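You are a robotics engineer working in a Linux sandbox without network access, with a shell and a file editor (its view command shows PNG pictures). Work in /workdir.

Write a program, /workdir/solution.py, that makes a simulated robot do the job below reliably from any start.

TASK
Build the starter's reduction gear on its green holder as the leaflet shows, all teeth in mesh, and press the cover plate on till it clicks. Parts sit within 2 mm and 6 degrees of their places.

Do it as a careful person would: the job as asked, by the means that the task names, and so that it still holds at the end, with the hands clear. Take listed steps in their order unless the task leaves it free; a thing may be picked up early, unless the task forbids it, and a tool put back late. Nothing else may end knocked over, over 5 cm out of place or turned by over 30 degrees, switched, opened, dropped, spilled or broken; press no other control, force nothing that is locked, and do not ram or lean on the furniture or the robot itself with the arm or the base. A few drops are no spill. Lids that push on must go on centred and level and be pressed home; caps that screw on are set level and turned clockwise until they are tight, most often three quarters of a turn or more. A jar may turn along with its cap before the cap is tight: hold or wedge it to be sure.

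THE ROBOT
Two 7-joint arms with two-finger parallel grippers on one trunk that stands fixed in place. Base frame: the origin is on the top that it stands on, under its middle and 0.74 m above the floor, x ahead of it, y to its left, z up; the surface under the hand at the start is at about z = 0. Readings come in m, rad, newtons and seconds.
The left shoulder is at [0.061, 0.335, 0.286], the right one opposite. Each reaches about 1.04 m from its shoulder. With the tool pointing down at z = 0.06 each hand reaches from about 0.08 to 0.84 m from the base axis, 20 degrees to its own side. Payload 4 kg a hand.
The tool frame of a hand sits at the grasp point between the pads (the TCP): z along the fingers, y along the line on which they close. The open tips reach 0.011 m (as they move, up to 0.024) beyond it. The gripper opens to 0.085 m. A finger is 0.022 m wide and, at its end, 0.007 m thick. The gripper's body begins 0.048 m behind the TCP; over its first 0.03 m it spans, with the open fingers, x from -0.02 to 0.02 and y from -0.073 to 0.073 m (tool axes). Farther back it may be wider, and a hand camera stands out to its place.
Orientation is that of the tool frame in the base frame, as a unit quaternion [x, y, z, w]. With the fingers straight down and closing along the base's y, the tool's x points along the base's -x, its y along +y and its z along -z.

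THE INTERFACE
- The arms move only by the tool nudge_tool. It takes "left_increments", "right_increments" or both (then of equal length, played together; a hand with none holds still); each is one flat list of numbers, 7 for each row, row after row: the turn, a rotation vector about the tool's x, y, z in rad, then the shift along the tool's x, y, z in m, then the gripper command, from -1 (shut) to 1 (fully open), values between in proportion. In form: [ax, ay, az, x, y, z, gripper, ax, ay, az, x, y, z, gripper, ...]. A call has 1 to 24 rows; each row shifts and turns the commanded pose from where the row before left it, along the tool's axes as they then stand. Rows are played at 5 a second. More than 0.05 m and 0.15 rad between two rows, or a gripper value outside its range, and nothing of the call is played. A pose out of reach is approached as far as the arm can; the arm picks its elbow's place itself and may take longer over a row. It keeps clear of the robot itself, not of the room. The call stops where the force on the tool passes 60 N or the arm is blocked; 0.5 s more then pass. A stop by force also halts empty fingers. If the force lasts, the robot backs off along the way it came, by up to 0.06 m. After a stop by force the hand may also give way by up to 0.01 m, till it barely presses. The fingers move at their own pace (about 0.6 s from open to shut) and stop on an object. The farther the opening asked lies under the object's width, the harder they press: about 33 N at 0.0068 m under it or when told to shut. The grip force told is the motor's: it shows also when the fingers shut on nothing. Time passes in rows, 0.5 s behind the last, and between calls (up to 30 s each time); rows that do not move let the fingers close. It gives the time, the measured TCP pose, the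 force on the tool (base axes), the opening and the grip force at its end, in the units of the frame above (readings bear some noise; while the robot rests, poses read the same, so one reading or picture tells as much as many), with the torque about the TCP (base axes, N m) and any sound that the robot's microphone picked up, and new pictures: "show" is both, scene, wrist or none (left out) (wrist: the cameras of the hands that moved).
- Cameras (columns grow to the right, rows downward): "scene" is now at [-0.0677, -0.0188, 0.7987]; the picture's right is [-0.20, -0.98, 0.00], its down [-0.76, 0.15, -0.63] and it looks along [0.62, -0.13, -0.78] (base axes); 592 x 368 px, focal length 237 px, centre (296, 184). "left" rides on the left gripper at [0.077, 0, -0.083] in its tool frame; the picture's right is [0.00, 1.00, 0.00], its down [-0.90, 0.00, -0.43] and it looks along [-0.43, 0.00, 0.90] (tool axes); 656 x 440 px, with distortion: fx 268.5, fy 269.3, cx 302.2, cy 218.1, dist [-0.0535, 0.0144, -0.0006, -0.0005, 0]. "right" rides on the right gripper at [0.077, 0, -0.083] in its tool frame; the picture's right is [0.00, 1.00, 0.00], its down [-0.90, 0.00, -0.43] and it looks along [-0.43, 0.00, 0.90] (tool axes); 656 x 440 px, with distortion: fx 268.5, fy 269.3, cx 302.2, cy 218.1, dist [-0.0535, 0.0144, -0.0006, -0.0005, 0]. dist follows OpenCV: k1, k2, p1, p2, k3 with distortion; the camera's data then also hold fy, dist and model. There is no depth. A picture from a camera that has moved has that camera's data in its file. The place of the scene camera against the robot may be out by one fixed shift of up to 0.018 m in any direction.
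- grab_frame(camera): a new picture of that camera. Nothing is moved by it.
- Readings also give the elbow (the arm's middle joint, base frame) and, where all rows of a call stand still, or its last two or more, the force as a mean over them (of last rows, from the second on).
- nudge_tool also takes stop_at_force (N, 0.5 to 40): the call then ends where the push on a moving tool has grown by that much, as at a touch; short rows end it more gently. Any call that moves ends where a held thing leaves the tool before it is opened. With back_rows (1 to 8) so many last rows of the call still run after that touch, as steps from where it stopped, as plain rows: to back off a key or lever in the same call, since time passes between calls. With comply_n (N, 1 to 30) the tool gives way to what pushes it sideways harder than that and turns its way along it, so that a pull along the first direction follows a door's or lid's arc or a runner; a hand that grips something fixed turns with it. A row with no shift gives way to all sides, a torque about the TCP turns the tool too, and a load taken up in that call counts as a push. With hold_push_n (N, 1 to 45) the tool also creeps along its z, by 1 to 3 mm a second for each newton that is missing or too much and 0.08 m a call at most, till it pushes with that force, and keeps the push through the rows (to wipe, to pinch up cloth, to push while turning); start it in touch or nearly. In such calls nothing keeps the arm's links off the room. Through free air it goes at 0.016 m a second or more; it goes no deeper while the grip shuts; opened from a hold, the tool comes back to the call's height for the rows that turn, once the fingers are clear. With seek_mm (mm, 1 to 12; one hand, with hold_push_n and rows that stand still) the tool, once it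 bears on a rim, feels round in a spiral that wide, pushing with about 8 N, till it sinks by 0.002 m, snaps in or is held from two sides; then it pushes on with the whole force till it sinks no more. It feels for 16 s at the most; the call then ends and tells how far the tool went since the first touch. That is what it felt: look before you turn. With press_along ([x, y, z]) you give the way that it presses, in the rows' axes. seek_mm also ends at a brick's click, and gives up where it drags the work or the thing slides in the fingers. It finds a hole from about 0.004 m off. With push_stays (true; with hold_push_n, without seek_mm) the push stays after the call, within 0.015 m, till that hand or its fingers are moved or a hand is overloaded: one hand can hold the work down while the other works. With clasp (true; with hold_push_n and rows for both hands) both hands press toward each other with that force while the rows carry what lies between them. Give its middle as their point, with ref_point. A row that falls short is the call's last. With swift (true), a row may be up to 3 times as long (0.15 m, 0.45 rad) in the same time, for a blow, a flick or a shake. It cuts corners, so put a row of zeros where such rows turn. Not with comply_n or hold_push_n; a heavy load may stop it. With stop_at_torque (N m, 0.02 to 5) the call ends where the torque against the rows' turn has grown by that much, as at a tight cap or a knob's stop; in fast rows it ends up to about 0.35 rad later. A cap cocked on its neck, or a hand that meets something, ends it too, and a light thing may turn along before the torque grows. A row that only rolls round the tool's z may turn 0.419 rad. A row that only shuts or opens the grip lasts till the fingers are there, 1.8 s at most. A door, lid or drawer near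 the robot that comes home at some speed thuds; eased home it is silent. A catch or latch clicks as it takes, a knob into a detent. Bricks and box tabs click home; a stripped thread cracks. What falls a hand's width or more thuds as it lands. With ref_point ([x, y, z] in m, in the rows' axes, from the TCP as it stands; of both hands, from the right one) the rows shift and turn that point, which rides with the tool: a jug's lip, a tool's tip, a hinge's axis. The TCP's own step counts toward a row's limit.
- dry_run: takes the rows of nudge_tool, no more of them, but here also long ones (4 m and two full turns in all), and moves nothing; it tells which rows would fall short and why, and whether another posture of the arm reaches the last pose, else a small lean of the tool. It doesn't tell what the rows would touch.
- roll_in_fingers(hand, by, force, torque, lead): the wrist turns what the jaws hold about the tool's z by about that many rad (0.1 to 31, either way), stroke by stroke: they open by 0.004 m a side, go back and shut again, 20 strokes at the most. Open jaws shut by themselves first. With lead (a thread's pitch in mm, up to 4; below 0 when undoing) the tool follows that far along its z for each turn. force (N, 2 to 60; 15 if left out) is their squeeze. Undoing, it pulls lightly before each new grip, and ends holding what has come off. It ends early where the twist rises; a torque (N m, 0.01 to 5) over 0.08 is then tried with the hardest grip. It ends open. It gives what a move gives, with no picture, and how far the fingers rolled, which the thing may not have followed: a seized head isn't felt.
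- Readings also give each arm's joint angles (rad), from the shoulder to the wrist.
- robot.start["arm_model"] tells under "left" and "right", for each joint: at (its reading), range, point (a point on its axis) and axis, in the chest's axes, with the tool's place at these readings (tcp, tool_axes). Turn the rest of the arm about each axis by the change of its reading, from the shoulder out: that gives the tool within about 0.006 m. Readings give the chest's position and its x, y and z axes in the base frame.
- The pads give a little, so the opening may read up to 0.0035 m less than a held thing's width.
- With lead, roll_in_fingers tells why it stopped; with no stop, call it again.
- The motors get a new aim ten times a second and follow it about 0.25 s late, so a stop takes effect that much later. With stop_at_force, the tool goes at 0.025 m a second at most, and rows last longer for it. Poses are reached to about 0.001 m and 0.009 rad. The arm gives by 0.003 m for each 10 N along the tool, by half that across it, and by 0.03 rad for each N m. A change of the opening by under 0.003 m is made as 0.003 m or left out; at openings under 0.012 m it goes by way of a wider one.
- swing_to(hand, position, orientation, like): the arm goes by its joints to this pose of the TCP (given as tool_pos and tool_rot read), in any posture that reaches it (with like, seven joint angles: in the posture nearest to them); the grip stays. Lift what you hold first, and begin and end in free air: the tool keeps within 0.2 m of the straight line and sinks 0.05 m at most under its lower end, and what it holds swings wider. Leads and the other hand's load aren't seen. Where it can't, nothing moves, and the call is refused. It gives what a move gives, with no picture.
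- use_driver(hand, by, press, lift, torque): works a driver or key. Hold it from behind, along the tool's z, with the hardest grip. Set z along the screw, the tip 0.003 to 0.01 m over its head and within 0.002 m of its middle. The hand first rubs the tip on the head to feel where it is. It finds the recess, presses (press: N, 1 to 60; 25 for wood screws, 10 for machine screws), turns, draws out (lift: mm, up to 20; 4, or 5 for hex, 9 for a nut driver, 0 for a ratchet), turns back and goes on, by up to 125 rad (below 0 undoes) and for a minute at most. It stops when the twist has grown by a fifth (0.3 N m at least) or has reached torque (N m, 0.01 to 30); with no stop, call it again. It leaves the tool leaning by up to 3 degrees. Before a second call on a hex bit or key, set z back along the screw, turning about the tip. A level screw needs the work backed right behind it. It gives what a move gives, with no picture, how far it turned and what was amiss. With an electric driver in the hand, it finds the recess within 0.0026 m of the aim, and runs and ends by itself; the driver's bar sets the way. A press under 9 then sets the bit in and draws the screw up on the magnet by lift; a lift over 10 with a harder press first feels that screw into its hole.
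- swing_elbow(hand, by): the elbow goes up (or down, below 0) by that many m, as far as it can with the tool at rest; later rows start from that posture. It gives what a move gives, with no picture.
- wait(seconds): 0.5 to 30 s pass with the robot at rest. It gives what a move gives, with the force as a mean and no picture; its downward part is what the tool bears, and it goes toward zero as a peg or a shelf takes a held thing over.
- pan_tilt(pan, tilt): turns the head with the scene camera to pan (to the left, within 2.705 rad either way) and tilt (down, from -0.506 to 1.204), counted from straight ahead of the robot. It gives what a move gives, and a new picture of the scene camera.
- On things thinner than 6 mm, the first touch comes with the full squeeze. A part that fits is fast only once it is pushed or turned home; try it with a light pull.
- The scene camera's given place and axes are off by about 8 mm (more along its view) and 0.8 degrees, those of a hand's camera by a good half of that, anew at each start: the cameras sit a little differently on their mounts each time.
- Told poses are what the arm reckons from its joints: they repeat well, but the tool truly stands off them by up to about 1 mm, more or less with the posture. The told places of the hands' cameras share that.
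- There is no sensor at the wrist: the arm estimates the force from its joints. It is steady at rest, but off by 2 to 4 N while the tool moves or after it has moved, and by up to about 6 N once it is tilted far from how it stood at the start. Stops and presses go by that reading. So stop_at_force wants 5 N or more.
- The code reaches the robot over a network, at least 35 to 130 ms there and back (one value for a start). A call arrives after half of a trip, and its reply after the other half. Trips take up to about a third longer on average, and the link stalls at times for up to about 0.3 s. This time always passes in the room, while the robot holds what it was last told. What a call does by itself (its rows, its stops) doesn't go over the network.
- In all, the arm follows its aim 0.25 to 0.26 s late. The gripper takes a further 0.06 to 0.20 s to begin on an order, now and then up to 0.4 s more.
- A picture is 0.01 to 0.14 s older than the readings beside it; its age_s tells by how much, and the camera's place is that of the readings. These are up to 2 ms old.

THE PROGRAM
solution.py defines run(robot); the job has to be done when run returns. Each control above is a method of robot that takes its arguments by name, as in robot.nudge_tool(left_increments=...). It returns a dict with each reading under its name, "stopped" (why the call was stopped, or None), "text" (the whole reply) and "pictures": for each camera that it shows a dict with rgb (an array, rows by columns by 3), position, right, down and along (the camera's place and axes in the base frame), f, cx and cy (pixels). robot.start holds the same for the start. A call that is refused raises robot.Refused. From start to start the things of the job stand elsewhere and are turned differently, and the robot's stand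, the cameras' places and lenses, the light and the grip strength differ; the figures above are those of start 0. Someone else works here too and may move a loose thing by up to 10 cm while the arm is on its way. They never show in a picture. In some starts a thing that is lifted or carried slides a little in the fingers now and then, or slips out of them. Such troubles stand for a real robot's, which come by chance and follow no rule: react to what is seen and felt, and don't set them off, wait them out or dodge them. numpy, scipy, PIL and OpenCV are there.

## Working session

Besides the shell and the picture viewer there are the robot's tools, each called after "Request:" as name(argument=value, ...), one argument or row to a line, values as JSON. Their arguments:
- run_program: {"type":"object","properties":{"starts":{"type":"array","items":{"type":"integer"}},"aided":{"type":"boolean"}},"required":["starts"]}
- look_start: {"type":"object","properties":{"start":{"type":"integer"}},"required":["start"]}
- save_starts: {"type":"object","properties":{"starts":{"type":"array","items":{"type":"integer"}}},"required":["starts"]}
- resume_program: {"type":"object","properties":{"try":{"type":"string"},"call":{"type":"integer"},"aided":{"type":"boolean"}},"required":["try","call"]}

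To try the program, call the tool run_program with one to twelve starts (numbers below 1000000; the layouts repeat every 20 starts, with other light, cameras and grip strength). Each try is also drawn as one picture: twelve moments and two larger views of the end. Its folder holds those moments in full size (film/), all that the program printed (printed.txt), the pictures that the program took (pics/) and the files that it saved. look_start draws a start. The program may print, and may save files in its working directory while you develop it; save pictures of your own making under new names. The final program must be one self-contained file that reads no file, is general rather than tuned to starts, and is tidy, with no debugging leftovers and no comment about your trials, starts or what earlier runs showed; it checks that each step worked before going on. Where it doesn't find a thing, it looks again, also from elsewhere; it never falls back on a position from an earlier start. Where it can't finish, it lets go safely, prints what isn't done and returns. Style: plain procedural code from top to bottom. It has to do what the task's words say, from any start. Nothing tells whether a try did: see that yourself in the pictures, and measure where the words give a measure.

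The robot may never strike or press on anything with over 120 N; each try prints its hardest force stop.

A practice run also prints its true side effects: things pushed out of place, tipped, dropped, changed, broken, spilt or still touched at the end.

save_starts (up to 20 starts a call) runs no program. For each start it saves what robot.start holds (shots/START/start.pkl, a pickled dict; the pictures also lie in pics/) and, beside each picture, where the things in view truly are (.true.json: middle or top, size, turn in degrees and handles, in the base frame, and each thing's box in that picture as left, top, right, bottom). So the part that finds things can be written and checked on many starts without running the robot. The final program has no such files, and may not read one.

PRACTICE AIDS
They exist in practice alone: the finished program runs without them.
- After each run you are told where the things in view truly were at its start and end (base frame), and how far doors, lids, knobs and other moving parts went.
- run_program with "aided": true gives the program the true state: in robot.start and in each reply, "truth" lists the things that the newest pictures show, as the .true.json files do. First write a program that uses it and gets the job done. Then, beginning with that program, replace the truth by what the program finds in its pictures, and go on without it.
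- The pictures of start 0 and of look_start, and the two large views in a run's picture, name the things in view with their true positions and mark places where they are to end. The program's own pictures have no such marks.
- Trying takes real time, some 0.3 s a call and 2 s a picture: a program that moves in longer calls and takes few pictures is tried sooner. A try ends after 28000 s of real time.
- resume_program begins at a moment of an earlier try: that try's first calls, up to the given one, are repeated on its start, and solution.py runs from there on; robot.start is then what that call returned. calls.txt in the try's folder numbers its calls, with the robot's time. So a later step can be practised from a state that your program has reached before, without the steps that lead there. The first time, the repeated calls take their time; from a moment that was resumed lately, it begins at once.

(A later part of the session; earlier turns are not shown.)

Request:
run_program(
  starts=[123,124,125,126,127,128,129,131,132,134,138,142],
  aided=false,
)

```text
start 123: the program ran to its end; ended at 1376 s after 770 calls; force stops 0; side effects: none; picture: runs/050_start123/film.png
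truly, at the start (base frame, m): gear case middle [0.263, 0.201, 0.022], turned -47.0 degrees; planet carrier middle [0.485, 0.06, 0.04], turned 80.0 degrees; ring gear middle [0.28, 0.367, 0.007], turned -83.0 degrees; sun gear middle [0.473, 0.227, 0.08], turned -82.0 degrees; planet gear middle [0.263, -0.073, 0.006], turned 106.0 degrees; gear damper middle [0.266, -0.167, 0.007], turned 96.0 degrees; planet bush middle [0.432, 0.096, 0.006], turned 92.0 degrees; planet gear middle [0.382, 0.107, 0.006], turned 179.0 degrees; planet bush middle [0.474, -0.09, 0.006], turned -41.0 degrees; planet gear middle [0.26, 0.021, 0.006], turned -136.0 degrees; cover plate middle [0.397, -0.195, 0.007], turned 132.0 degrees; wooden shaft block middle [0.467, 0.266, 0.032], turned -82.0 degrees; gear leaflet middle [0.632, 0.041, 0.133], turned -90.0 degrees; end cover middle [0.462, 0.485, 0.024], turned -100.0 degrees; blue regulator middle [0.352, 0.47, 0.01], turned -102.0 degrees; terminal cap middle [0.257, 0.45, 0.008], turned -90.0 degrees
truly, at the end (base frame, m): gear case middle [0.364, 0.01, 0.07], turned -90.0 degrees; ring gear middle [0.352, 0.01, 0.085], turned -90.0 degrees; sun gear middle [0.357, 0.01, 0.094], turned -80.0 degrees; gear damper middle [0.379, 0.047, 0.085], turned -119.0 degrees; gear damper middle [0.379, -0.027, 0.085], turned 120.0 degrees; gear damper middle [0.314, 0.01, 0.085], turned 180.0 degrees; cover plate middle [0.357, 0.01, 0.099], turned 128.0 degrees; bearing sleeve middle [0.277, 0.675, 0.005], turned -90.0 degrees; large bearing middle [0.347, 0.675, 0.006], turned -90.0 degrees; small bearing middle [0.352, 0.61, 0.004], turned -90.0 degrees; brush box middle [0.35, 0.538, 0.01], turned -75.0 degrees; terminal bush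 middle [0.297, 0.49, 0.012], turned -90.0 degrees; orange t-shirt middle [0.342, -0.895, 0.002], its own corners (two of the hem, then the upper outer ends) [[0.103, -1.269, 0.002], [0.6, -1.256, 0.002], [0.699, -0.703, 0.001], [-0.025, -0.722, 0.001]], the middle of its top edge [0.333, -0.582, 0.002], 100% lying open; blue regulator middle [0.352, 0.47, 0.01], turned -102.0 degrees; small rectifier middle [0.464, 0.627, 0.01], turned -80.0 degrees; end cover middle [0.462, 0.485, 0.024], turned -100.0 degrees
The gear is built and its cover has clicked on.

start 124: the program ran to its end; ended at 898 s after 557 calls; force stops 0; side effects: none; picture: runs/050_start124/film.png
truly, at the start (base frame, m): gear case middle [0.196, 0.156, 0.022], turned 41.0 degrees; planet carrier middle [0.454, 0.368, 0.04], turned -97.0 degrees; ring gear middle [0.36, 0.345, 0.007], turned 3.0 degrees; sun gear middle [0.424, 0.178, 0.08], turned -117.0 degrees; gear damper middle [0.353, -0.222, 0.007], turned -108.0 degrees; planet gear middle [0.309, -0.213, 0.006], turned 59.0 degrees; planet bush middle [0.274, -0.165, 0.006], turned 66.0 degrees; planet gear middle [0.522, -0.268, 0.006], turned 51.0 degrees; gear damper middle [0.354, -0.132, 0.007], turned -139.0 degrees; planet gear middle [0.262, -0.068, 0.006], turned 58.0 degrees; cover plate middle [0.446, -0.079, 0.007], turned 60.0 degrees; wooden shaft block middle [0.442, 0.213, 0.032], turned -117.0 degrees; gear leaflet middle [0.631, 0.06, 0.133], turned -90.0 degrees
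truly, at the end (base frame, m): gear case middle [0.364, 0.06, 0.07], turned -90.0 degrees; ring gear middle [0.36, 0.056, 0.085], turned 31.0 degrees; sun gear middle [0.356, 0.06, 0.094], turned -120.0 degrees; gear damper middle [0.314, 0.06, 0.085], turned -180.0 degrees; gear damper middle [0.378, 0.098, 0.085], turned -120.0 degrees; gear damper middle [0.379, 0.023, 0.085], turned -59.0 degrees; planet gear middle [0.375, 0.06, 0.083], turned 51.0 degrees; cover plate middle [0.357, 0.06, 0.099], turned 57.0 degrees; housing nut middle [0.245, 0.665, 0.006], turned -90.0 degrees; bearing sleeve middle [0.277, 0.725, 0.005], turned -90.0 degrees; housing nut middle [0.249, 0.62, 0.006], turned -90.0 degrees; housing nut middle [0.292, 0.67, 0.006], turned -90.0 degrees; housing nut middle [0.297, 0.625, 0.006], turned -90.0 degrees; terminal nut middle [0.247, 0.555, 0.005], turned -90.0 degrees; large bearing middle [0.347, 0.725, 0.006], turned -90.0 degrees; small bearing middle [0.352, 0.66, 0.004], turned -90.0 degrees
The gear is built and its cover has clicked on.

start 125: the program ran to its end; ended at 894 s after 546 calls; force stops 0; side effects: none; picture: runs/050_start125/film.png
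truly, at the start (base frame, m): gear case middle [0.198, 0.125, 0.022], turned 0.0 degrees; planet carrier middle [0.333, 0.14, 0.04], turned -177.0 degrees; ring gear middle [0.205, 0.311, 0.007], turned -29.0 degrees; sun gear middle [0.424, 0.184, 0.08], turned -99.0 degrees; gear damper middle [0.226, -0.115, 0.007], turned -77.0 degrees; gear damper middle [0.439, 0.028, 0.007], turned -120.0 degrees; planet bush middle [0.27, -0.117, 0.006], turned 6.0 degrees; planet gear middle [0.395, -0.222, 0.006], turned -58.0 degrees; gear damper middle [0.328, -0.13, 0.007], turned -154.0 degrees; planet bush middle [0.227, -0.228, 0.006], turned 7.0 degrees; planet gear middle [0.315, -0.085, 0.006], turned -19.0 degrees; cover plate middle [0.22, -0.351, 0.007], turned 165.0 degrees; wooden shaft block middle [0.43, 0.223, 0.032], turned -99.0 degrees; gear leaflet middle [0.581, 0.01, 0.133], turned -90.0 degrees; end cover middle [0.412, 0.485, 0.024], turned -100.0 degrees; blue regulator middle [0.302, 0.471, 0.01], turned -102.0 degrees
truly, at the end (base frame, m): gear case middle [0.314, 0.01, 0.07], turned -90.0 degrees; ring gear middle [0.302, 0.01, 0.085], turned -90.0 degrees; sun gear middle [0.307, 0.01, 0.094], turned -109.0 degrees; gear damper middle [0.329, 0.047, 0.085], turned -120.0 degrees; planet gear middle [0.308, -0.009, 0.083], turned 16.0 degrees; gear damper middle [0.329, -0.028, 0.085], turned 120.0 degrees; gear damper middle [0.264, 0.01, 0.085], turned 0.0 degrees; cover plate middle [0.307, 0.01, 0.099], turned 156.0 degrees; bearing sleeve middle [0.227, 0.675, 0.005], turned -90.0 degrees; large bearing middle [0.297, 0.675, 0.006], turned -90.0 degrees; small bearing middle [0.302, 0.61, 0.004], turned -90.0 degrees; brush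 box middle [0.3, 0.538, 0.01], turned -75.0 degrees; terminal bush middle [0.247, 0.49, 0.012], turned -90.0 degrees; orange t-shirt middle [0.292, -0.895, 0.002], its own corners (two of the hem, then the upper outer ends) [[0.053, -1.268, 0.002], [0.55, -1.255, 0.002], [0.649, -0.703, 0.001], [-0.075, -0.722, 0.001]], the middle of its top edge [0.284, -0.581, 0.002], 100% lying open; small rectifier middle [0.414, 0.627, 0.01], turned -80.0 degrees; blue regulator middle [0.302, 0.471, 0.01], turned -102.0 degrees
The gear is built and its cover has clicked on.

start 126: the program ran to its end; ended at 856 s after 547 calls; force stops 0; side effects: none; picture: runs/050_start126/film.png
truly, at the start (base frame, m): gear case middle [0.297, 0.106, 0.022], turned -50.0 degrees; planet carrier middle [0.363, 0.32, 0.04], turned -75.0 degrees; ring gear middle [0.176, 0.292, 0.007], turned 65.0 degrees; sun gear middle [0.455, 0.168, 0.08], turned -100.0 degrees; planet bush middle [0.474, 0.046, 0.006], turned 57.0 degrees; planet gear middle [0.241, -0.112, 0.006], turned 73.0 degrees; gear damper middle [0.493, -0.049, 0.007], turned 129.0 degrees; planet bush middle [0.452, -0.299, 0.006], turned 44.0 degrees; planet gear middle [0.179, -0.03, 0.006], turned 13.0 degrees; planet bush middle [0.367, -0.128, 0.006], turned -146.0 degrees; planet gear middle [0.107, -0.256, 0.006], turned 179.0 degrees; cover plate middle [0.451, -0.148, 0.007], turned -103.0 degrees; wooden shaft block middle [0.461, 0.207, 0.032], turned -100.0 degrees; gear leaflet middle [0.624, -0.025, 0.133], turned -92.0 degrees; end cover middle [0.462, 0.435, 0.024], turned -100.0 degrees; blue regulator middle [0.352, 0.421, 0.01], turned -102.0 degrees
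truly, at the end (base frame, m): gear case middle [0.364, -0.04, 0.07], turned -90.0 degrees; planet carrier middle [0.357, -0.04, 0.051], turned -78.0 degrees; ring gear middle [0.36, -0.044, 0.085], turned 31.0 degrees; sun gear middle [0.357, -0.039, 0.094], turned -89.0 degrees; gear damper middle [0.378, -0.002, 0.085], turned 60.0 degrees; gear damper middle [0.314, -0.04, 0.085], turned -179.0 degrees; gear damper middle [0.379, -0.077, 0.085], turned -59.0 degrees; cover plate middle [0.357, -0.04, 0.099], turned -93.0 degrees; bearing sleeve middle [0.277, 0.625, 0.005], turned -90.0 degrees; housing nut middle [0.245, 0.565, 0.006], turned -90.0 degrees; large bearing middle [0.347, 0.625, 0.006], turned -90.0 degrees; housing nut middle [0.249, 0.52, 0.006], turned -90.0 degrees; small bearing middle [0.352, 0.56, 0.004], turned -90.0 degrees; terminal nut middle [0.247, 0.455, 0.005], turned -90.0 degrees; brush box middle [0.35, 0.488, 0.01], turned -75.0 degrees; terminal bush middle [0.297, 0.44, 0.012], turned -90.0 degrees
The gear is built and its cover has clicked on.

start 127: the program ran to its end; ended at 1077 s after 628 calls; force stops 0; side effects: none; picture: runs/050_start127/film.png
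truly, at the start (base frame, m): gear case middle [0.302, 0.065, 0.022], turned 95.0 degrees; planet carrier middle [0.176, 0.064, 0.04], turned -45.0 degrees; ring gear middle [0.201, 0.184, 0.007], turned 171.0 degrees; sun gear middle [0.417, 0.105, 0.08], turned -90.0 degrees; gear damper middle [0.438, -0.195, 0.007], turned 33.0 degrees; planet bush middle [0.399, 0.039, 0.006], turned 158.0 degrees; planet gear middle [0.107, -0.114, 0.006], turned 57.0 degrees; gear damper middle [0.205, -0.255, 0.007], turned -163.0 degrees; planet gear middle [0.502, -0.34, 0.006], turned 43.0 degrees; gear damper middle [0.311, -0.203, 0.007], turned 110.0 degrees; planet gear middle [0.193, -0.127, 0.006], turned -177.0 degrees; cover plate middle [0.372, -0.279, 0.007], turned -97.0 degrees; gear leaflet middle [0.577, -0.055, 0.133], turned -90.0 degrees; wooden shaft block middle [0.417, 0.145, 0.032], turned -90.0 degrees
truly, at the end (base frame, m): gear case middle [0.314, -0.09, 0.07], turned -90.0 degrees; planet carrier middle [0.307, -0.09, 0.051], turned -55.0 degrees; ring gear middle [0.309, -0.085, 0.085], turned 150.0 degrees; sun gear middle [0.307, -0.09, 0.094], turned -94.0 degrees; gear damper middle [0.329, -0.053, 0.085], turned -120.0 degrees; planet bush middle [0.29, -0.082, 0.083], turned 159.0 degrees; planet gear middle [0.29, -0.082, 0.083], turned 70.0 degrees; gear damper middle [0.264, -0.09, 0.085], turned 180.0 degrees; planet bush middle [0.322, -0.079, 0.083], turned 76.0 degrees; gear damper middle [0.329, -0.127, 0.085], turned 120.0 degrees; planet bush middle [0.309, -0.108, 0.083], turned -41.0 degrees; planet gear middle [0.322, -0.079, 0.083], turned -167.0 degrees; cover plate middle [0.307, -0.09, 0.099], turned -102.0 degrees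; bearing sleeve middle [0.227, 0.575, 0.005], turned -90.0 degrees; large bearing middle [0.297, 0.575, 0.006], turned -90.0 degrees; small bearing middle [0.302, 0.51, 0.004], turned -90.0 degrees
The gear is built and its cover has clicked on.

start 128: the program ran to its end; ended at 844 s after 545 calls; force stops 0; side effects: none; picture: runs/050_start128/film.png
truly, at the start (base frame, m): gear case middle [0.242, 0.154, 0.022], turned -129.0 degrees; planet carrier middle [0.422, 0.016, 0.018], turned -169.0 degrees; ring gear middle [0.177, 0.32, 0.007], turned -126.0 degrees; sun gear middle [0.427, 0.241, 0.08], turned -81.0 degrees; gear damper middle [0.464, -0.296, 0.007], turned 173.0 degrees; planet bush middle [0.399, -0.102, 0.006], turned 150.0 degrees; planet gear middle [0.172, -0.163, 0.006], turned -97.0 degrees; gear damper middle [0.407, 0.087, 0.007], turned 109.0 degrees; planet bush middle [0.243, -0.095, 0.006], turned 74.0 degrees; planet gear middle [0.208, -0.211, 0.006], turned -163.0 degrees; gear damper middle [0.328, -0.353, 0.007], turned -144.0 degrees; planet bush middle [0.382, -0.239, 0.006], turned 155.0 degrees; planet gear middle [0.322, -0.1, 0.006], turned 152.0 degrees; cover plate middle [0.133, -0.069, 0.007], turned -11.0 degrees; wooden shaft block middle [0.42, 0.28, 0.032], turned -81.0 degrees; gear leaflet middle [0.581, 0.01, 0.133], turned -90.0 degrees
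truly, at the end (base frame, m): gear case middle [0.314, 0.01, 0.07], turned -90.0 degrees; planet carrier middle [0.307, 0.01, 0.051], turned 165.0 degrees; ring gear middle [0.302, 0.01, 0.085], turned -90.0 degrees; sun gear middle [0.307, 0.01, 0.094], turned -81.0 degrees; gear damper middle [0.328, -0.028, 0.085], turned 120.0 degrees; gear damper middle [0.264, 0.01, 0.085], turned 180.0 degrees; gear damper middle [0.329, 0.047, 0.085], turned -120.0 degrees; cover plate middle [0.307, 0.01, 0.099], turned 4.0 degrees; bearing sleeve middle [0.227, 0.675, 0.005], turned -90.0 degrees; large bearing middle [0.297, 0.675, 0.006], turned -90.0 degrees; small bearing middle [0.302, 0.61, 0.004], turned -90.0 degrees; brush box middle [0.3, 0.538, 0.01], turned -75.0 degrees; terminal bush middle [0.247, 0.49, 0.012], turned -90.0 degrees; orange t-shirt middle [0.292, -0.895, 0.002], its own corners (two of the hem, then the upper outer ends) [[0.053, -1.268, 0.002], [0.55, -1.255, 0.002], [0.649, -0.703, 0.001], [-0.075, -0.722, 0.001]], the middle of its top edge [0.284, -0.581, 0.002], 100% lying open; small rectifier middle [0.414, 0.627, 0.01], turned -80.0 degrees; blue regulator middle [0.302, 0.471, 0.01], turned -102.0 degrees
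The gear is built and its cover has clicked on.

start 129: the program ran to its end; ended at 947 s after 562 calls; force stops 0; side effects: none; picture: runs/050_start129/film.png
truly, at the start (base frame, m): gear case middle [0.135, 0.025, 0.022], turned 172.0 degrees; planet carrier middle [0.368, 0.278, 0.043], turned -132.0 degrees; ring gear middle [0.172, 0.255, 0.007], turned -99.0 degrees; sun gear middle [0.337, 0.169, 0.08], turned -97.0 degrees; gear damper middle [0.471, 0.12, 0.007], turned 107.0 degrees; planet bush middle [0.422, 0.125, 0.006], turned -70.0 degrees; planet gear middle [0.264, -0.202, 0.006], turned 70.0 degrees; gear damper middle [0.493, 0.066, 0.007], turned -41.0 degrees; planet gear middle [0.414, 0.083, 0.006], turned 58.0 degrees; gear damper middle [0.372, 0.063, 0.007], turned 9.0 degrees; planet bush middle [0.261, -0.158, 0.006], turned -29.0 degrees; planet gear middle [0.227, -0.254, 0.006], turned -142.0 degrees; cover plate middle [0.401, -0.218, 0.007], turned 21.0 degrees; gear leaflet middle [0.626, -0.037, 0.133], turned -89.0 degrees; wooden shaft block middle [0.341, 0.209, 0.032], turned -97.0 degrees; end cover middle [0.462, 0.435, 0.024], turned -100.0 degrees
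truly, at the end (base frame, m): gear case middle [0.364, -0.04, 0.07], turned -90.0 degrees; planet carrier middle [0.357, -0.04, 0.051], turned -146.0 degrees; ring gear middle [0.352, -0.04, 0.085], turned -90.0 degrees; sun gear middle [0.357, -0.04, 0.094], turned -91.0 degrees; gear damper middle [0.379, -0.003, 0.085], turned 59.0 degrees; planet bush middle [0.365, -0.023, 0.083], turned -72.0 degrees; planet gear middle [0.338, -0.042, 0.083], turned 78.0 degrees; gear damper middle [0.378, -0.077, 0.085], turned -60.0 degrees; planet bush middle [0.338, -0.042, 0.083], turned 132.0 degrees; planet gear middle [0.365, -0.023, 0.083], turned 57.0 degrees; gear damper middle [0.314, -0.04, 0.085], turned 0.0 degrees; planet bush middle [0.368, -0.056, 0.083], turned -27.0 degrees; planet gear middle [0.368, -0.056, 0.083], turned -137.0 degrees; cover plate middle [0.357, -0.04, 0.099], turned 25.0 degrees; bearing sleeve middle [0.277, 0.625, 0.005], turned -90.0 degrees; large bearing middle [0.347, 0.625, 0.006], turned -90.0 degrees
The gear is built and its cover has clicked on.

start 131: the program ran to its end; ended at 911 s after 610 calls; force stops 0; side effects: none; picture: runs/050_start131/film.png
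truly, at the start (base frame, m): gear case middle [0.087, 0.167, 0.022], turned 118.0 degrees; planet carrier middle [0.335, 0.353, 0.04], turned 108.0 degrees; ring gear middle [0.169, 0.029, 0.007], turned -178.0 degrees; sun gear middle [0.302, 0.127, 0.08], turned -90.0 degrees; gear damper middle [0.262, -0.111, 0.007], turned -55.0 degrees; planet bush middle [0.389, -0.247, 0.006], turned 118.0 degrees; planet gear middle [0.439, 0.171, 0.006], turned 41.0 degrees; planet bush middle [0.399, -0.126, 0.006], turned 122.0 degrees; planet gear middle [0.407, 0.105, 0.006], turned 127.0 degrees; gear damper middle [0.35, -0.087, 0.007], turned -86.0 degrees; planet bush middle [0.271, -0.19, 0.006], turned 3.0 degrees; planet gear middle [0.434, -0.257, 0.006], turned 29.0 degrees; cover plate middle [0.28, -0.323, 0.007], turned -156.0 degrees; wooden shaft block middle [0.302, 0.167, 0.032], turned -90.0 degrees; gear leaflet middle [0.581, 0.01, 0.133], turned -90.0 degrees; end cover middle [0.412, 0.485, 0.024], turned -100.0 degrees
truly, at the end (base frame, m): gear case middle [0.314, 0.01, 0.07], turned -90.0 degrees; ring gear middle [0.301, 0.01, 0.085], turned -90.0 degrees; sun gear middle [0.306, 0.01, 0.094], turned -93.0 degrees; gear damper middle [0.264, 0.01, 0.085], turned 0.0 degrees; planet gear middle [0.31, 0.028, 0.083], turned 38.0 degrees; gear damper middle [0.328, -0.027, 0.085], turned -60.0 degrees; gear damper middle [0.328, 0.047, 0.085], turned -120.0 degrees; cover plate middle [0.307, 0.01, 0.099], turned -159.0 degrees; bearing sleeve middle [0.227, 0.675, 0.005], turned -90.0 degrees; large bearing middle [0.297, 0.675, 0.006], turned -90.0 degrees; small bearing middle [0.302, 0.61, 0.004], turned -90.0 degrees; brush box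 middle [0.3, 0.538, 0.01], turned -75.0 degrees; terminal bush middle [0.247, 0.49, 0.012], turned -90.0 degrees; orange t-shirt middle [0.292, -0.895, 0.002], its own corners (two of the hem, then the upper outer ends) [[0.053, -1.269, 0.002], [0.55, -1.256, 0.002], [0.649, -0.703, 0.001], [-0.075, -0.722, 0.001]], the middle of its top edge [0.283, -0.582, 0.002], 100% lying open; small rectifier middle [0.414, 0.627, 0.01], turned -80.0 degrees; blue regulator middle [0.302, 0.47, 0.01], turned -102.0 degrees
The gear is built and its cover has clicked on.

start 132: the program ran to its end; ended at 909 s after 562 calls; force stops 0; side effects: none; picture: runs/050_start132/film.png
truly, at the start (base frame, m): gear case middle [0.11, -0.013, 0.022], turned -178.0 degrees; planet carrier middle [0.058, 0.128, 0.04], turned 115.0 degrees; ring gear middle [0.215, 0.251, 0.007], turned -40.0 degrees; sun gear middle [0.383, 0.193, 0.08], turned -91.0 degrees; planet bush middle [0.378, -0.046, 0.006], turned -119.0 degrees; planet gear middle [0.33, 0.07, 0.006], turned -26.0 degrees; gear damper middle [0.331, -0.287, 0.007], turned 136.0 degrees; planet gear middle [0.161, -0.213, 0.006], turned 0.0 degrees; planet bush middle [0.292, -0.341, 0.006], turned 128.0 degrees; planet gear middle [0.17, -0.347, 0.006], turned 44.0 degrees; cover plate middle [0.309, -0.187, 0.007], turned -53.0 degrees; gear leaflet middle [0.53, 0.029, 0.133], turned -89.0 degrees; wooden shaft block middle [0.384, 0.233, 0.032], turned -91.0 degrees
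truly, at the end (base frame, m): gear case middle [0.264, -0.04, 0.07], turned -90.0 degrees; planet carrier middle [0.257, -0.04, 0.051], turned 107.0 degrees; ring gear middle [0.252, -0.04, 0.085], turned -90.0 degrees; sun gear middle [0.257, -0.04, 0.094], turned -97.0 degrees; gear damper middle [0.279, -0.003, 0.085], turned -120.0 degrees; gear damper middle [0.278, -0.077, 0.085], turned 119.0 degrees; gear damper middle [0.214, -0.04, 0.085], turned 0.0 degrees; cover plate middle [0.257, -0.04, 0.099], turned -56.0 degrees; large bearing middle [0.247, 0.625, 0.006], turned -90.0 degrees; small bearing middle [0.252, 0.56, 0.004], turned -90.0 degrees; brush box middle [0.25, 0.488, 0.01], turned -75.0 degrees; small rectifier middle [0.364, 0.577, 0.01], turned -80.0 degrees; drive end housing middle [0.197, 0.977, 0.05], turned -82.0 degrees; terminal bush middle [0.197, 0.44, 0.012], turned -90.0 degrees; orange t-shirt middle [0.242, -0.945, 0.002], its own corners (two of the hem, then the upper outer ends) [[0.003, -1.319, 0.002], [0.5, -1.305, 0.002], [0.599, -0.753, 0.001], [-0.125, -0.772, 0.001]], the middle of its top edge [0.234, -0.631, 0.002], 100% lying open; blue regulator middle [0.252, 0.421, 0.01], turned -102.0 degrees
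The gear is built and its cover has clicked on.

start 134: the program ran to its end; ended at 810 s after 522 calls; force stops 0; side effects: none; picture: runs/050_start134/film.png
truly, at the start (base frame, m): gear case middle [0.365, 0.176, 0.022], turned -81.0 degrees; planet carrier middle [0.299, 0.065, 0.04], turned -138.0 degrees; ring gear middle [0.387, 0.34, 0.007], turned -145.0 degrees; sun gear middle [0.486, 0.156, 0.08], turned -87.0 degrees; gear damper middle [0.498, -0.069, 0.007], turned 88.0 degrees; planet gear middle [0.226, -0.048, 0.006], turned 102.0 degrees; gear damper middle [0.265, -0.162, 0.007], turned 173.0 degrees; planet bush middle [0.241, -0.299, 0.006], turned -120.0 degrees; planet gear middle [0.447, -0.18, 0.006], turned 138.0 degrees; gear damper middle [0.239, -0.011, 0.007], turned -112.0 degrees; planet gear middle [0.226, -0.187, 0.006], turned -144.0 degrees; cover plate middle [0.436, -0.285, 0.007], turned 163.0 degrees; wooden shaft block middle [0.484, 0.196, 0.032], turned -87.0 degrees; gear leaflet middle [0.631, 0.01, 0.133], turned -90.0 degrees; end cover middle [0.462, 0.485, 0.024], turned -100.0 degrees; blue regulator middle [0.352, 0.47, 0.01], turned -102.0 degrees
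truly, at the end (base frame, m): gear case middle [0.364, 0.01, 0.07], turned -90.0 degrees; planet carrier middle [0.357, 0.011, 0.051], turned -133.0 degrees; ring gear middle [0.36, 0.015, 0.085], turned 150.0 degrees; sun gear middle [0.357, 0.01, 0.094], turned -89.0 degrees; gear damper middle [0.379, -0.027, 0.085], turned -60.0 degrees; planet bush middle [0.371, -0.002, 0.083], turned 29.0 degrees; planet gear middle [0.371, -0.002, 0.083], turned 101.0 degrees; gear damper middle [0.314, 0.01, 0.085], turned -180.0 degrees; planet bush middle [0.362, 0.029, 0.083], turned -121.0 degrees; planet gear middle [0.339, 0.005, 0.083], turned 139.0 degrees; gear damper middle [0.379, 0.048, 0.085], turned -120.0 degrees; planet bush middle [0.339, 0.005, 0.083], turned -7.0 degrees; planet gear middle [0.362, 0.029, 0.083], turned -140.0 degrees; cover plate middle [0.357, 0.01, 0.099], turned 161.0 degrees; bearing sleeve middle [0.277, 0.675, 0.005], turned -90.0 degrees; large bearing middle [0.347, 0.675, 0.006], turned -90.0 degrees
The gear is built and its cover has clicked on.

start 138: the program ran to its end; ended at 811 s after 515 calls; force stops 0; side effects: none; picture: runs/050_start138/film.png
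truly, at the start (base frame, m): gear case middle [0.404, 0.206, 0.022], turned 167.0 degrees; planet carrier middle [0.34, 0.434, 0.04], turned 177.0 degrees; ring gear middle [0.613, 0.242, 0.007], turned 40.0 degrees; sun gear middle [0.498, 0.1, 0.08], turned -127.0 degrees; gear damper middle [0.248, 0.208, 0.007], turned -83.0 degrees; planet gear middle [0.292, -0.078, 0.006], turned -142.0 degrees; gear damper middle [0.215, 0.151, 0.007], turned -74.0 degrees; planet bush middle [0.197, -0.171, 0.006], turned 9.0 degrees; planet gear middle [0.226, -0.104, 0.006], turned 180.0 degrees; planet gear middle [0.406, -0.003, 0.006], turned -55.0 degrees; cover plate middle [-0.025, 0.182, 0.007], turned -122.0 degrees; gear leaflet middle [0.487, -0.119, 0.133], turned -134.0 degrees; wooden shaft block middle [0.522, 0.132, 0.032], turned -127.0 degrees
truly, at the end (base frame, m): gear case middle [0.3, 0.068, 0.07], turned -135.0 degrees; planet carrier middle [0.295, 0.072, 0.051], turned 170.0 degrees; ring gear middle [0.293, 0.068, 0.085], turned -16.0 degrees; gear damper middle [0.283, 0.031, 0.085], turned -105.0 degrees; planet gear middle [0.28, 0.084, 0.083], turned -149.0 degrees; gear damper middle [0.265, 0.103, 0.085], turned -46.0 degrees; planet bush middle [0.28, 0.084, 0.083], turned 3.0 degrees; gear damper middle [0.336, 0.083, 0.085], turned 14.0 degrees; planet bush middle [0.312, 0.079, 0.083], turned -15.0 degrees; planet gear middle [0.291, 0.054, 0.083], turned -61.0 degrees; cover plate middle [0.295, 0.073, 0.099], turned -124.0 degrees; brush box middle [0.664, 0.451, 0.01], turned -120.0 degrees; gear leaflet middle [0.487, -0.119, 0.133], turned -134.0 degrees; bearing sleeve middle [0.709, 0.599, 0.005], turned -135.0 degrees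; end cover middle [0.705, 0.334, 0.024], turned -145.0 degrees; large bearing middle [0.758, 0.55, 0.006], turned -135.0 degrees
The gear is built and its cover has clicked on.

start 142: the program ran to its end; ended at 834 s after 505 calls; force stops 0; side effects: none; picture: runs/050_start142/film.png
truly, at the start (base frame, m): gear case middle [0.2, 0.2, 0.022], turned 123.0 degrees; planet carrier middle [0.432, 0.046, 0.04], turned -109.0 degrees; ring gear middle [0.304, 0.353, 0.007], turned -180.0 degrees; sun gear middle [0.418, 0.166, 0.08], turned -55.0 degrees; planet bush middle [0.204, -0.233, 0.006], turned -29.0 degrees; planet gear middle [0.054, -0.067, 0.006], turned 136.0 degrees; planet bush middle [0.21, 0.013, 0.006], turned 5.0 degrees; planet gear middle [0.094, -0.184, 0.006], turned 122.0 degrees; gear damper middle [0.275, 0.103, 0.007], turned -57.0 degrees; planet gear middle [0.309, -0.2, 0.006], turned 85.0 degrees; cover plate middle [0.41, -0.168, 0.007], turned -71.0 degrees; wooden shaft block middle [0.395, 0.198, 0.032], turned -55.0 degrees; gear leaflet middle [0.581, 0.001, 0.133], turned -89.0 degrees; end cover middle [0.412, 0.485, 0.024], turned -100.0 degrees
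truly, at the end (base frame, m): gear case middle [0.314, 0.011, 0.07], turned -90.0 degrees; ring gear middle [0.309, 0.015, 0.085], turned 151.0 degrees; sun gear middle [0.307, 0.011, 0.094], turned -47.0 degrees; gear damper middle [0.328, 0.048, 0.085], turned -120.0 degrees; planet gear middle [0.292, 0.0, 0.083], turned 138.0 degrees; gear damper middle [0.329, -0.026, 0.085], turned -60.0 degrees; gear damper middle [0.264, 0.01, 0.085], turned -180.0 degrees; cover plate middle [0.307, 0.011, 0.099], turned -74.0 degrees; bearing sleeve middle [0.227, 0.675, 0.005], turned -90.0 degrees; housing nut middle [0.195, 0.615, 0.006], turned -90.0 degrees; large bearing middle [0.297, 0.675, 0.006], turned -90.0 degrees; small bearing middle [0.302, 0.61, 0.004], turned -90.0 degrees; brush box middle [0.3, 0.538, 0.01], turned -75.0 degrees; terminal bush middle [0.247, 0.49, 0.012], turned -90.0 degrees; orange t-shirt middle [0.292, -0.895, 0.002], its own corners (two of the hem, then the upper outer ends) [[0.053, -1.268, 0.002], [0.55, -1.255, 0.002], [0.649, -0.703, 0.001], [-0.075, -0.722, 0.001]], the middle of its top edge [0.284, -0.581, 0.002], 100% lying open; small rectifier middle [0.414, 0.627, 0.01], turned -80.0 degrees
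The gear is built and its cover has clicked on.
```

```bash
cd /workdir && md5sum solution.py solution_final_b.py && ls runs | grep '^050' && cat t67.py && echo ------- && cat t68.py && echo ------ && cat t69.py
```

```text
d7dc02861f39dad5325a3ec9d2576885  solution.py
d7dc02861f39dad5325a3ec9d2576885  solution_final_b.py
050_start123
050_start124
050_start125
050_start126
050_start127
050_start128
050_start129
050_start131
050_start132
050_start134
050_start138
050_start142
import sys,glob,json,cv2,numpy as np
H={'112':(257,-40),'113':(357,60),'114':(357,10),'115':(357,60),'116':(357,-40),'117':(357,10),'118':(295,73),'119':(357,10),'120':(357,-40),'121':(357,-40),'122':(307,10),'130':(357,-40)}
ims=[]
for s,h in H.items():
    best=None
    for f in sorted(glob.glob(f'runs/049_start{s}/pics/*.json'),key=lambda f:int(f.split('/')[-1].split('_')[0])):
        if 'scene' in f or 'true' in f: continue
        j=json.load(open(f)); p=np.array(j['position'])*1000
        if np.hypot(*(p[:2]-h))>45 or not 205<p[2]<300: continue
        A=np.array([j['right'],j['down'],j['along']],float)
        g=np.mgrid[-60:60:0.28,-60:60:0.28]; P=np.stack([h[0]-g[0],h[1]-g[1],np.full_like(g[0],90)],-1)
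        c=(P-p)@A.T; x,y=c[...,0]/c[...,2],c[...,1]/c[...,2]; r2=x*x+y*y; k=1+j['dist'][0]*r2+j['dist'][1]*r2*r2
        im=cv2.remap(cv2.imread(f[:-4]+'png'),(j['cx']+j['f']*x*k).astype('f4'),(j['cy']+j['fy']*y*k).astype('f4'),cv2.INTER_CUBIC)
        m=im[120:310,120:310].reshape(-1,3).astype(float)
        if np.median(m[:,1]-m[:,0])<22: best=(f,im)
    f,im=best; im=(255*(im/255.)**0.8).astype('u1'); cv2.putText(im,s+' '+f.split('/')[-1][:-5],(2,16),0,0.55,(0,255,255),2); ims.append(im)
cv2.imwrite('pics/s.png',np.vstack([np.hstack(ims[i:i+4]) for i in range(0,12,4)]))
-------
import sys,glob,json,numpy as np
for r in sorted(glob.glob(f'runs/{sys.argv[1]}_start*')):
    V=[]
    for f in sorted(glob.glob(r+'/pics/*.json'),key=lambda f:int(f.split('/')[-1].split('_')[0])):
        if 'scene' in f or 'true' in f: continue
        j=json.load(open(f)); V.append((int(f.split('/')[-1].split('_')[0]),np.array(j['position'])*1000))
    late=V[22:]
    high=[(n,int(p[0]),int(p[1]),int(p[2])) for n,p in late if p[2]>312]
    low=[n for n,p in late if p[2]<200]
    print(r[-3:],len(V),'close-ups',len(low),'high',high)
------
import sys,glob,json,numpy as np
for r in sorted(glob.glob(f'runs/{sys.argv[1]}_start*')):
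    V=[]
    for f in sorted(glob.glob(r+'/pics/*.json'),key=lambda f:int(f.split('/')[-1].split('_')[0])):
        if 'scene' in f or 'true' in f: continue
        j=json.load(open(f)); V.append((int(f.split('/')[-1].split('_')[0]),np.array(j['position'])*1000))
    for i,(n,p) in enumerate(V):
        if i>22 and p[2]>312 and V[i-1][1][2]<=312:
            print(r[-3:],' '.join(f"{m}({q[0]:.0f},{q[1]:.0f},{q[2]:.0f})" for m,q in V[i-5:i+5]))
```

```bash
cd /workdir && cat > t70.py <<'EOF'
import glob,cv2,numpy as np
R=sorted(glob.glob('runs/050_start*'))
for part in range(2):
    ims=[]
    for r in R[part*6:part*6+6]:
        im=cv2.imread(r+'/film.png')[600:1000,0:640].copy()
        cv2.putText(im,r[-3:],(4,390),0,0.9,(0,255,255),2); ims.append(im)
    cv2.imwrite(f'pics/end{part}.png',np.vstack([np.hstack(ims[i:i+3]) for i in range(0,6,3)]))
EOF
python t70.py
sed -e "s/^H=.*/H={'123':(357,10),'124':(357,60),'125':(307,10),'126':(357,-40),'127':(307,-90),'128':(307,10),'129':(357,-40),'131':(307,10),'132':(257,-40),'134':(357,10),'138':(295,73),'142':(307,11)}/" -e 's/049_/050_/' t67.py > t71.py && python t71.py
python t68.py 050; python t69.py 050; for r in runs/050_start*; do echo $r; cat $r/printed.txt; done
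```

```text
123 161 close-ups 22 high [(286, 135, -226, 320), (287, 135, -226, 324), (289, 190, -231, 323), (313, 134, -208, 323), (315, 211, -212, 323), (339, 133, -209, 322), (341, 210, -213, 323), (365, 134, -209, 322), (367, 211, -212, 322), (391, 134, -210, 323), (393, 212, -211, 323), (679, 327, 8, 348), (683, 358, 39, 348), (687, 386, 8, 348), (691, 353, -20, 348), (693, 255, 50, 348), (695, 409, 296, 348), (697, 397, 289, 348), (703, 328, 8, 348), (707, 359, -20, 347), (711, 386, 11, 348), (715, 353, 38, 348), (717, 256, -50, 347), (719, 409, -298, 348), (721, 396, -270, 347)]
124 129 close-ups 14 high [(362, 327, 56, 348), (366, 357, 90, 348), (371, 387, 61, 348), (375, 356, 29, 347), (377, 257, 49, 348), (379, 409, 296, 348), (381, 397, 338, 348), (389, 328, 57, 349), (393, 362, 29, 348), (397, 387, 64, 348), (401, 351, 89, 348), (403, 256, -50, 347), (405, 409, -297, 347), (407, 398, -220, 347)]
125 113 close-ups 14 high [(560, 239, -136, 323), (563, 311, -103, 323)]
126 114 close-ups 16 high [(374, 456, -335, 322), (377, 449, -257, 322)]
127 127 close-ups 18 high [(236, 327, -166, 322), (240, 393, -125, 323), (409, 426, 12, 322), (412, 368, 66, 323)]
128 111 close-ups 14 high [(112, 525, 194, 322), (114, 470, 238, 323)]
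129 113 close-ups 15 high [(95, 147, -6, 322), (99, 97, 39, 322)]
131 113 close-ups 15 high [(233, 318, -107, 322), (237, 384, -62, 322)]
132 108 close-ups 14 high []
134 106 close-ups 13 high []
138 105 close-ups 13 high []
142 106 close-ups 13 high []
123 257(208,-240,233) 259(161,-234,233) 261(230,-299,234) 266(228,-314,134) 283(21,-200,218) 286(135,-226,321) 287(135,-226,324) 289(191,-232,324) 292(175,-199,218) 297(177,-277,128)
123 286(135,-226,321) 287(135,-226,324) 289(191,-232,324) 292(175,-199,218) 297(177,-277,128) 313(134,-209,324) 315(211,-213,323) 318(175,-200,218) 323(175,-277,127) 339(133,-209,323)
123 297(177,-277,128) 313(134,-209,324) 315(211,-213,323) 318(175,-200,218) 323(175,-277,127) 339(133,-209,323) 341(211,-214,324) 344(175,-200,218) 348(178,-278,128) 365(134,-209,323)
123 323(175,-277,127) 339(133,-209,323) 341(211,-214,324) 344(175,-200,218) 348(178,-278,128) 365(134,-209,323) 367(212,-212,322) 370(174,-199,218) 374(174,-278,127) 391(135,-210,323)
123 348(178,-278,128) 365(134,-209,323) 367(212,-212,322) 370(174,-199,218) 374(174,-278,127) 391(135,-210,323) 393(212,-212,324) 396(175,-200,218) 403(178,-200,216) 409(304,-203,44)
123 652(393,31,131) 670(365,-18,218) 672(366,-18,232) 674(380,-62,232) 676(408,28,232) 679(328,9,349) 681(356,9,224) 683(358,39,349) 685(397,-35,223) 687(386,8,349)
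123 672(366,-18,232) 674(380,-62,232) 676(408,28,232) 679(328,9,349) 681(356,9,224) 683(358,39,349) 685(397,-35,223) 687(386,8,349) 689(357,9,223) 691(354,-21,348)
123 676(408,28,232) 679(328,9,349) 681(356,9,224) 683(358,39,349) 685(397,-35,223) 687(386,8,349) 689(357,9,223) 691(354,-21,348) 693(256,50,349) 695(409,296,349)
123 681(356,9,224) 683(358,39,349) 685(397,-35,223) 687(386,8,349) 689(357,9,223) 691(354,-21,348) 693(256,50,349) 695(409,296,349) 697(397,289,348) 703(328,9,348)
123 693(256,50,349) 695(409,296,349) 697(397,289,348) 703(328,9,348) 705(357,9,223) 707(359,-20,348) 709(397,54,223) 711(387,11,349) 713(358,10,222) 715(353,39,348)
123 697(397,289,348) 703(328,9,348) 705(357,9,223) 707(359,-20,348) 709(397,54,223) 711(387,11,349) 713(358,10,222) 715(353,39,348) 717(257,-50,347) 719(410,-299,348)
123 705(357,9,223) 707(359,-20,348) 709(397,54,223) 711(387,11,349) 713(358,10,222) 715(353,39,348) 717(257,-50,347) 719(410,-299,348) 721(397,-271,348) 724(259,24,218)
124 334(178,-88,133) 353(362,32,218) 355(363,32,226) 357(371,-14,226) 359(412,70,226) 362(328,56,348) 364(357,60,223) 366(357,90,348) 369(401,19,223) 371(388,61,349)
124 355(363,32,226) 357(371,-14,226) 359(412,70,226) 362(328,56,348) 364(357,60,223) 366(357,90,348) 369(401,19,223) 371(388,61,349) 373(357,60,224) 375(357,29,348)
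124 359(412,70,226) 362(328,56,348) 364(357,60,223) 366(357,90,348) 369(401,19,223) 371(388,61,349) 373(357,60,224) 375(357,29,348) 377(257,50,348) 379(409,296,349)
124 364(357,60,223) 366(357,90,348) 369(401,19,223) 371(388,61,349) 373(357,60,224) 375(357,29,348) 377(257,50,348) 379(409,296,349) 381(397,338,348) 389(328,57,349)
124 377(257,50,348) 379(409,296,349) 381(397,338,348) 389(328,57,349) 391(358,60,224) 393(362,30,348) 395(394,108,224) 397(388,64,348) 399(358,59,222) 401(351,89,348)
124 381(397,338,348) 389(328,57,349) 391(358,60,224) 393(362,30,348) 395(394,108,224) 397(388,64,348) 399(358,59,222) 401(351,89,348) 403(257,-51,347) 405(410,-298,347)
124 391(358,60,224) 393(362,30,348) 395(394,108,224) 397(388,64,348) 399(358,59,222) 401(351,89,348) 403(257,-51,347) 405(410,-298,347) 407(398,-220,348) 411(270,-24,218)
125 539(218,-366,219) 543(207,-425,131) 554(335,6,262) 556(384,1,260) 558(300,-43,261) 560(239,-137,324) 563(312,-103,323) 566(277,-175,218) 570(334,-154,131) 592(335,18,218)
126 353(385,-38,226) 355(432,-38,226) 357(355,17,226) 360(452,-297,218) 364(466,-221,133) 374(456,-336,322) 377(450,-257,322) 380(451,-298,218) 385(466,-221,132) 402(362,-11,218)
127 210(437,-192,219) 214(479,-259,135) 229(309,-118,230) 232(308,-165,229) 234(362,-88,229) 236(327,-167,323) 240(394,-125,324) 243(311,-200,218) 247(339,-273,134) 266(320,-113,218)
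127 389(320,-65,226) 391(342,-23,226) 393(353,-117,226) 396(398,40,218) 400(436,107,132) 409(427,13,322) 412(368,66,323) 415(178,-21,218) 419(139,46,132) 438(292,-65,217)
128 100(325,30,218) 102(326,30,263) 105(357,64,263) 107(266,46,264) 109(490,216,218) 112(525,195,323) 114(470,238,323) 118(417,17,218) 122(396,26,162) 141(281,19,217)
129 75(357,35,282) 77(412,-42,283) 82(132,45,218) 87(156,116,164) 91(130,45,218) 95(147,-6,322) 99(98,40,323) 102(101,121,218) 107(133,199,164) 128(334,-27,217)
131 217(372,49,229) 219(334,-38,229) 223(351,-86,218) 227(356,-162,134) 231(351,-84,218) 233(319,-107,323) 237(384,-62,323) 245(373,-141,219) 249(385,-162,154) 266(117,190,218)
runs/050_start123
The gear is built and its cover has clicked on.
runs/050_start124
The gear is built and its cover has clicked on.
runs/050_start125
The gear is built and its cover has clicked on.
runs/050_start126
The gear is built and its cover has clicked on.
runs/050_start127
The gear is built and its cover has clicked on.
runs/050_start128
The gear is built and its cover has clicked on.
runs/050_start129
The gear is built and its cover has clicked on.
runs/050_start131
The gear is built and its cover has clicked on.
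runs/050_start132
The gear is built and its cover has clicked on.
runs/050_start134
The gear is built and its cover has clicked on.
runs/050_start138
The gear is built and its cover has clicked on.
runs/050_start142
The gear is built and its cover has clicked on.
```

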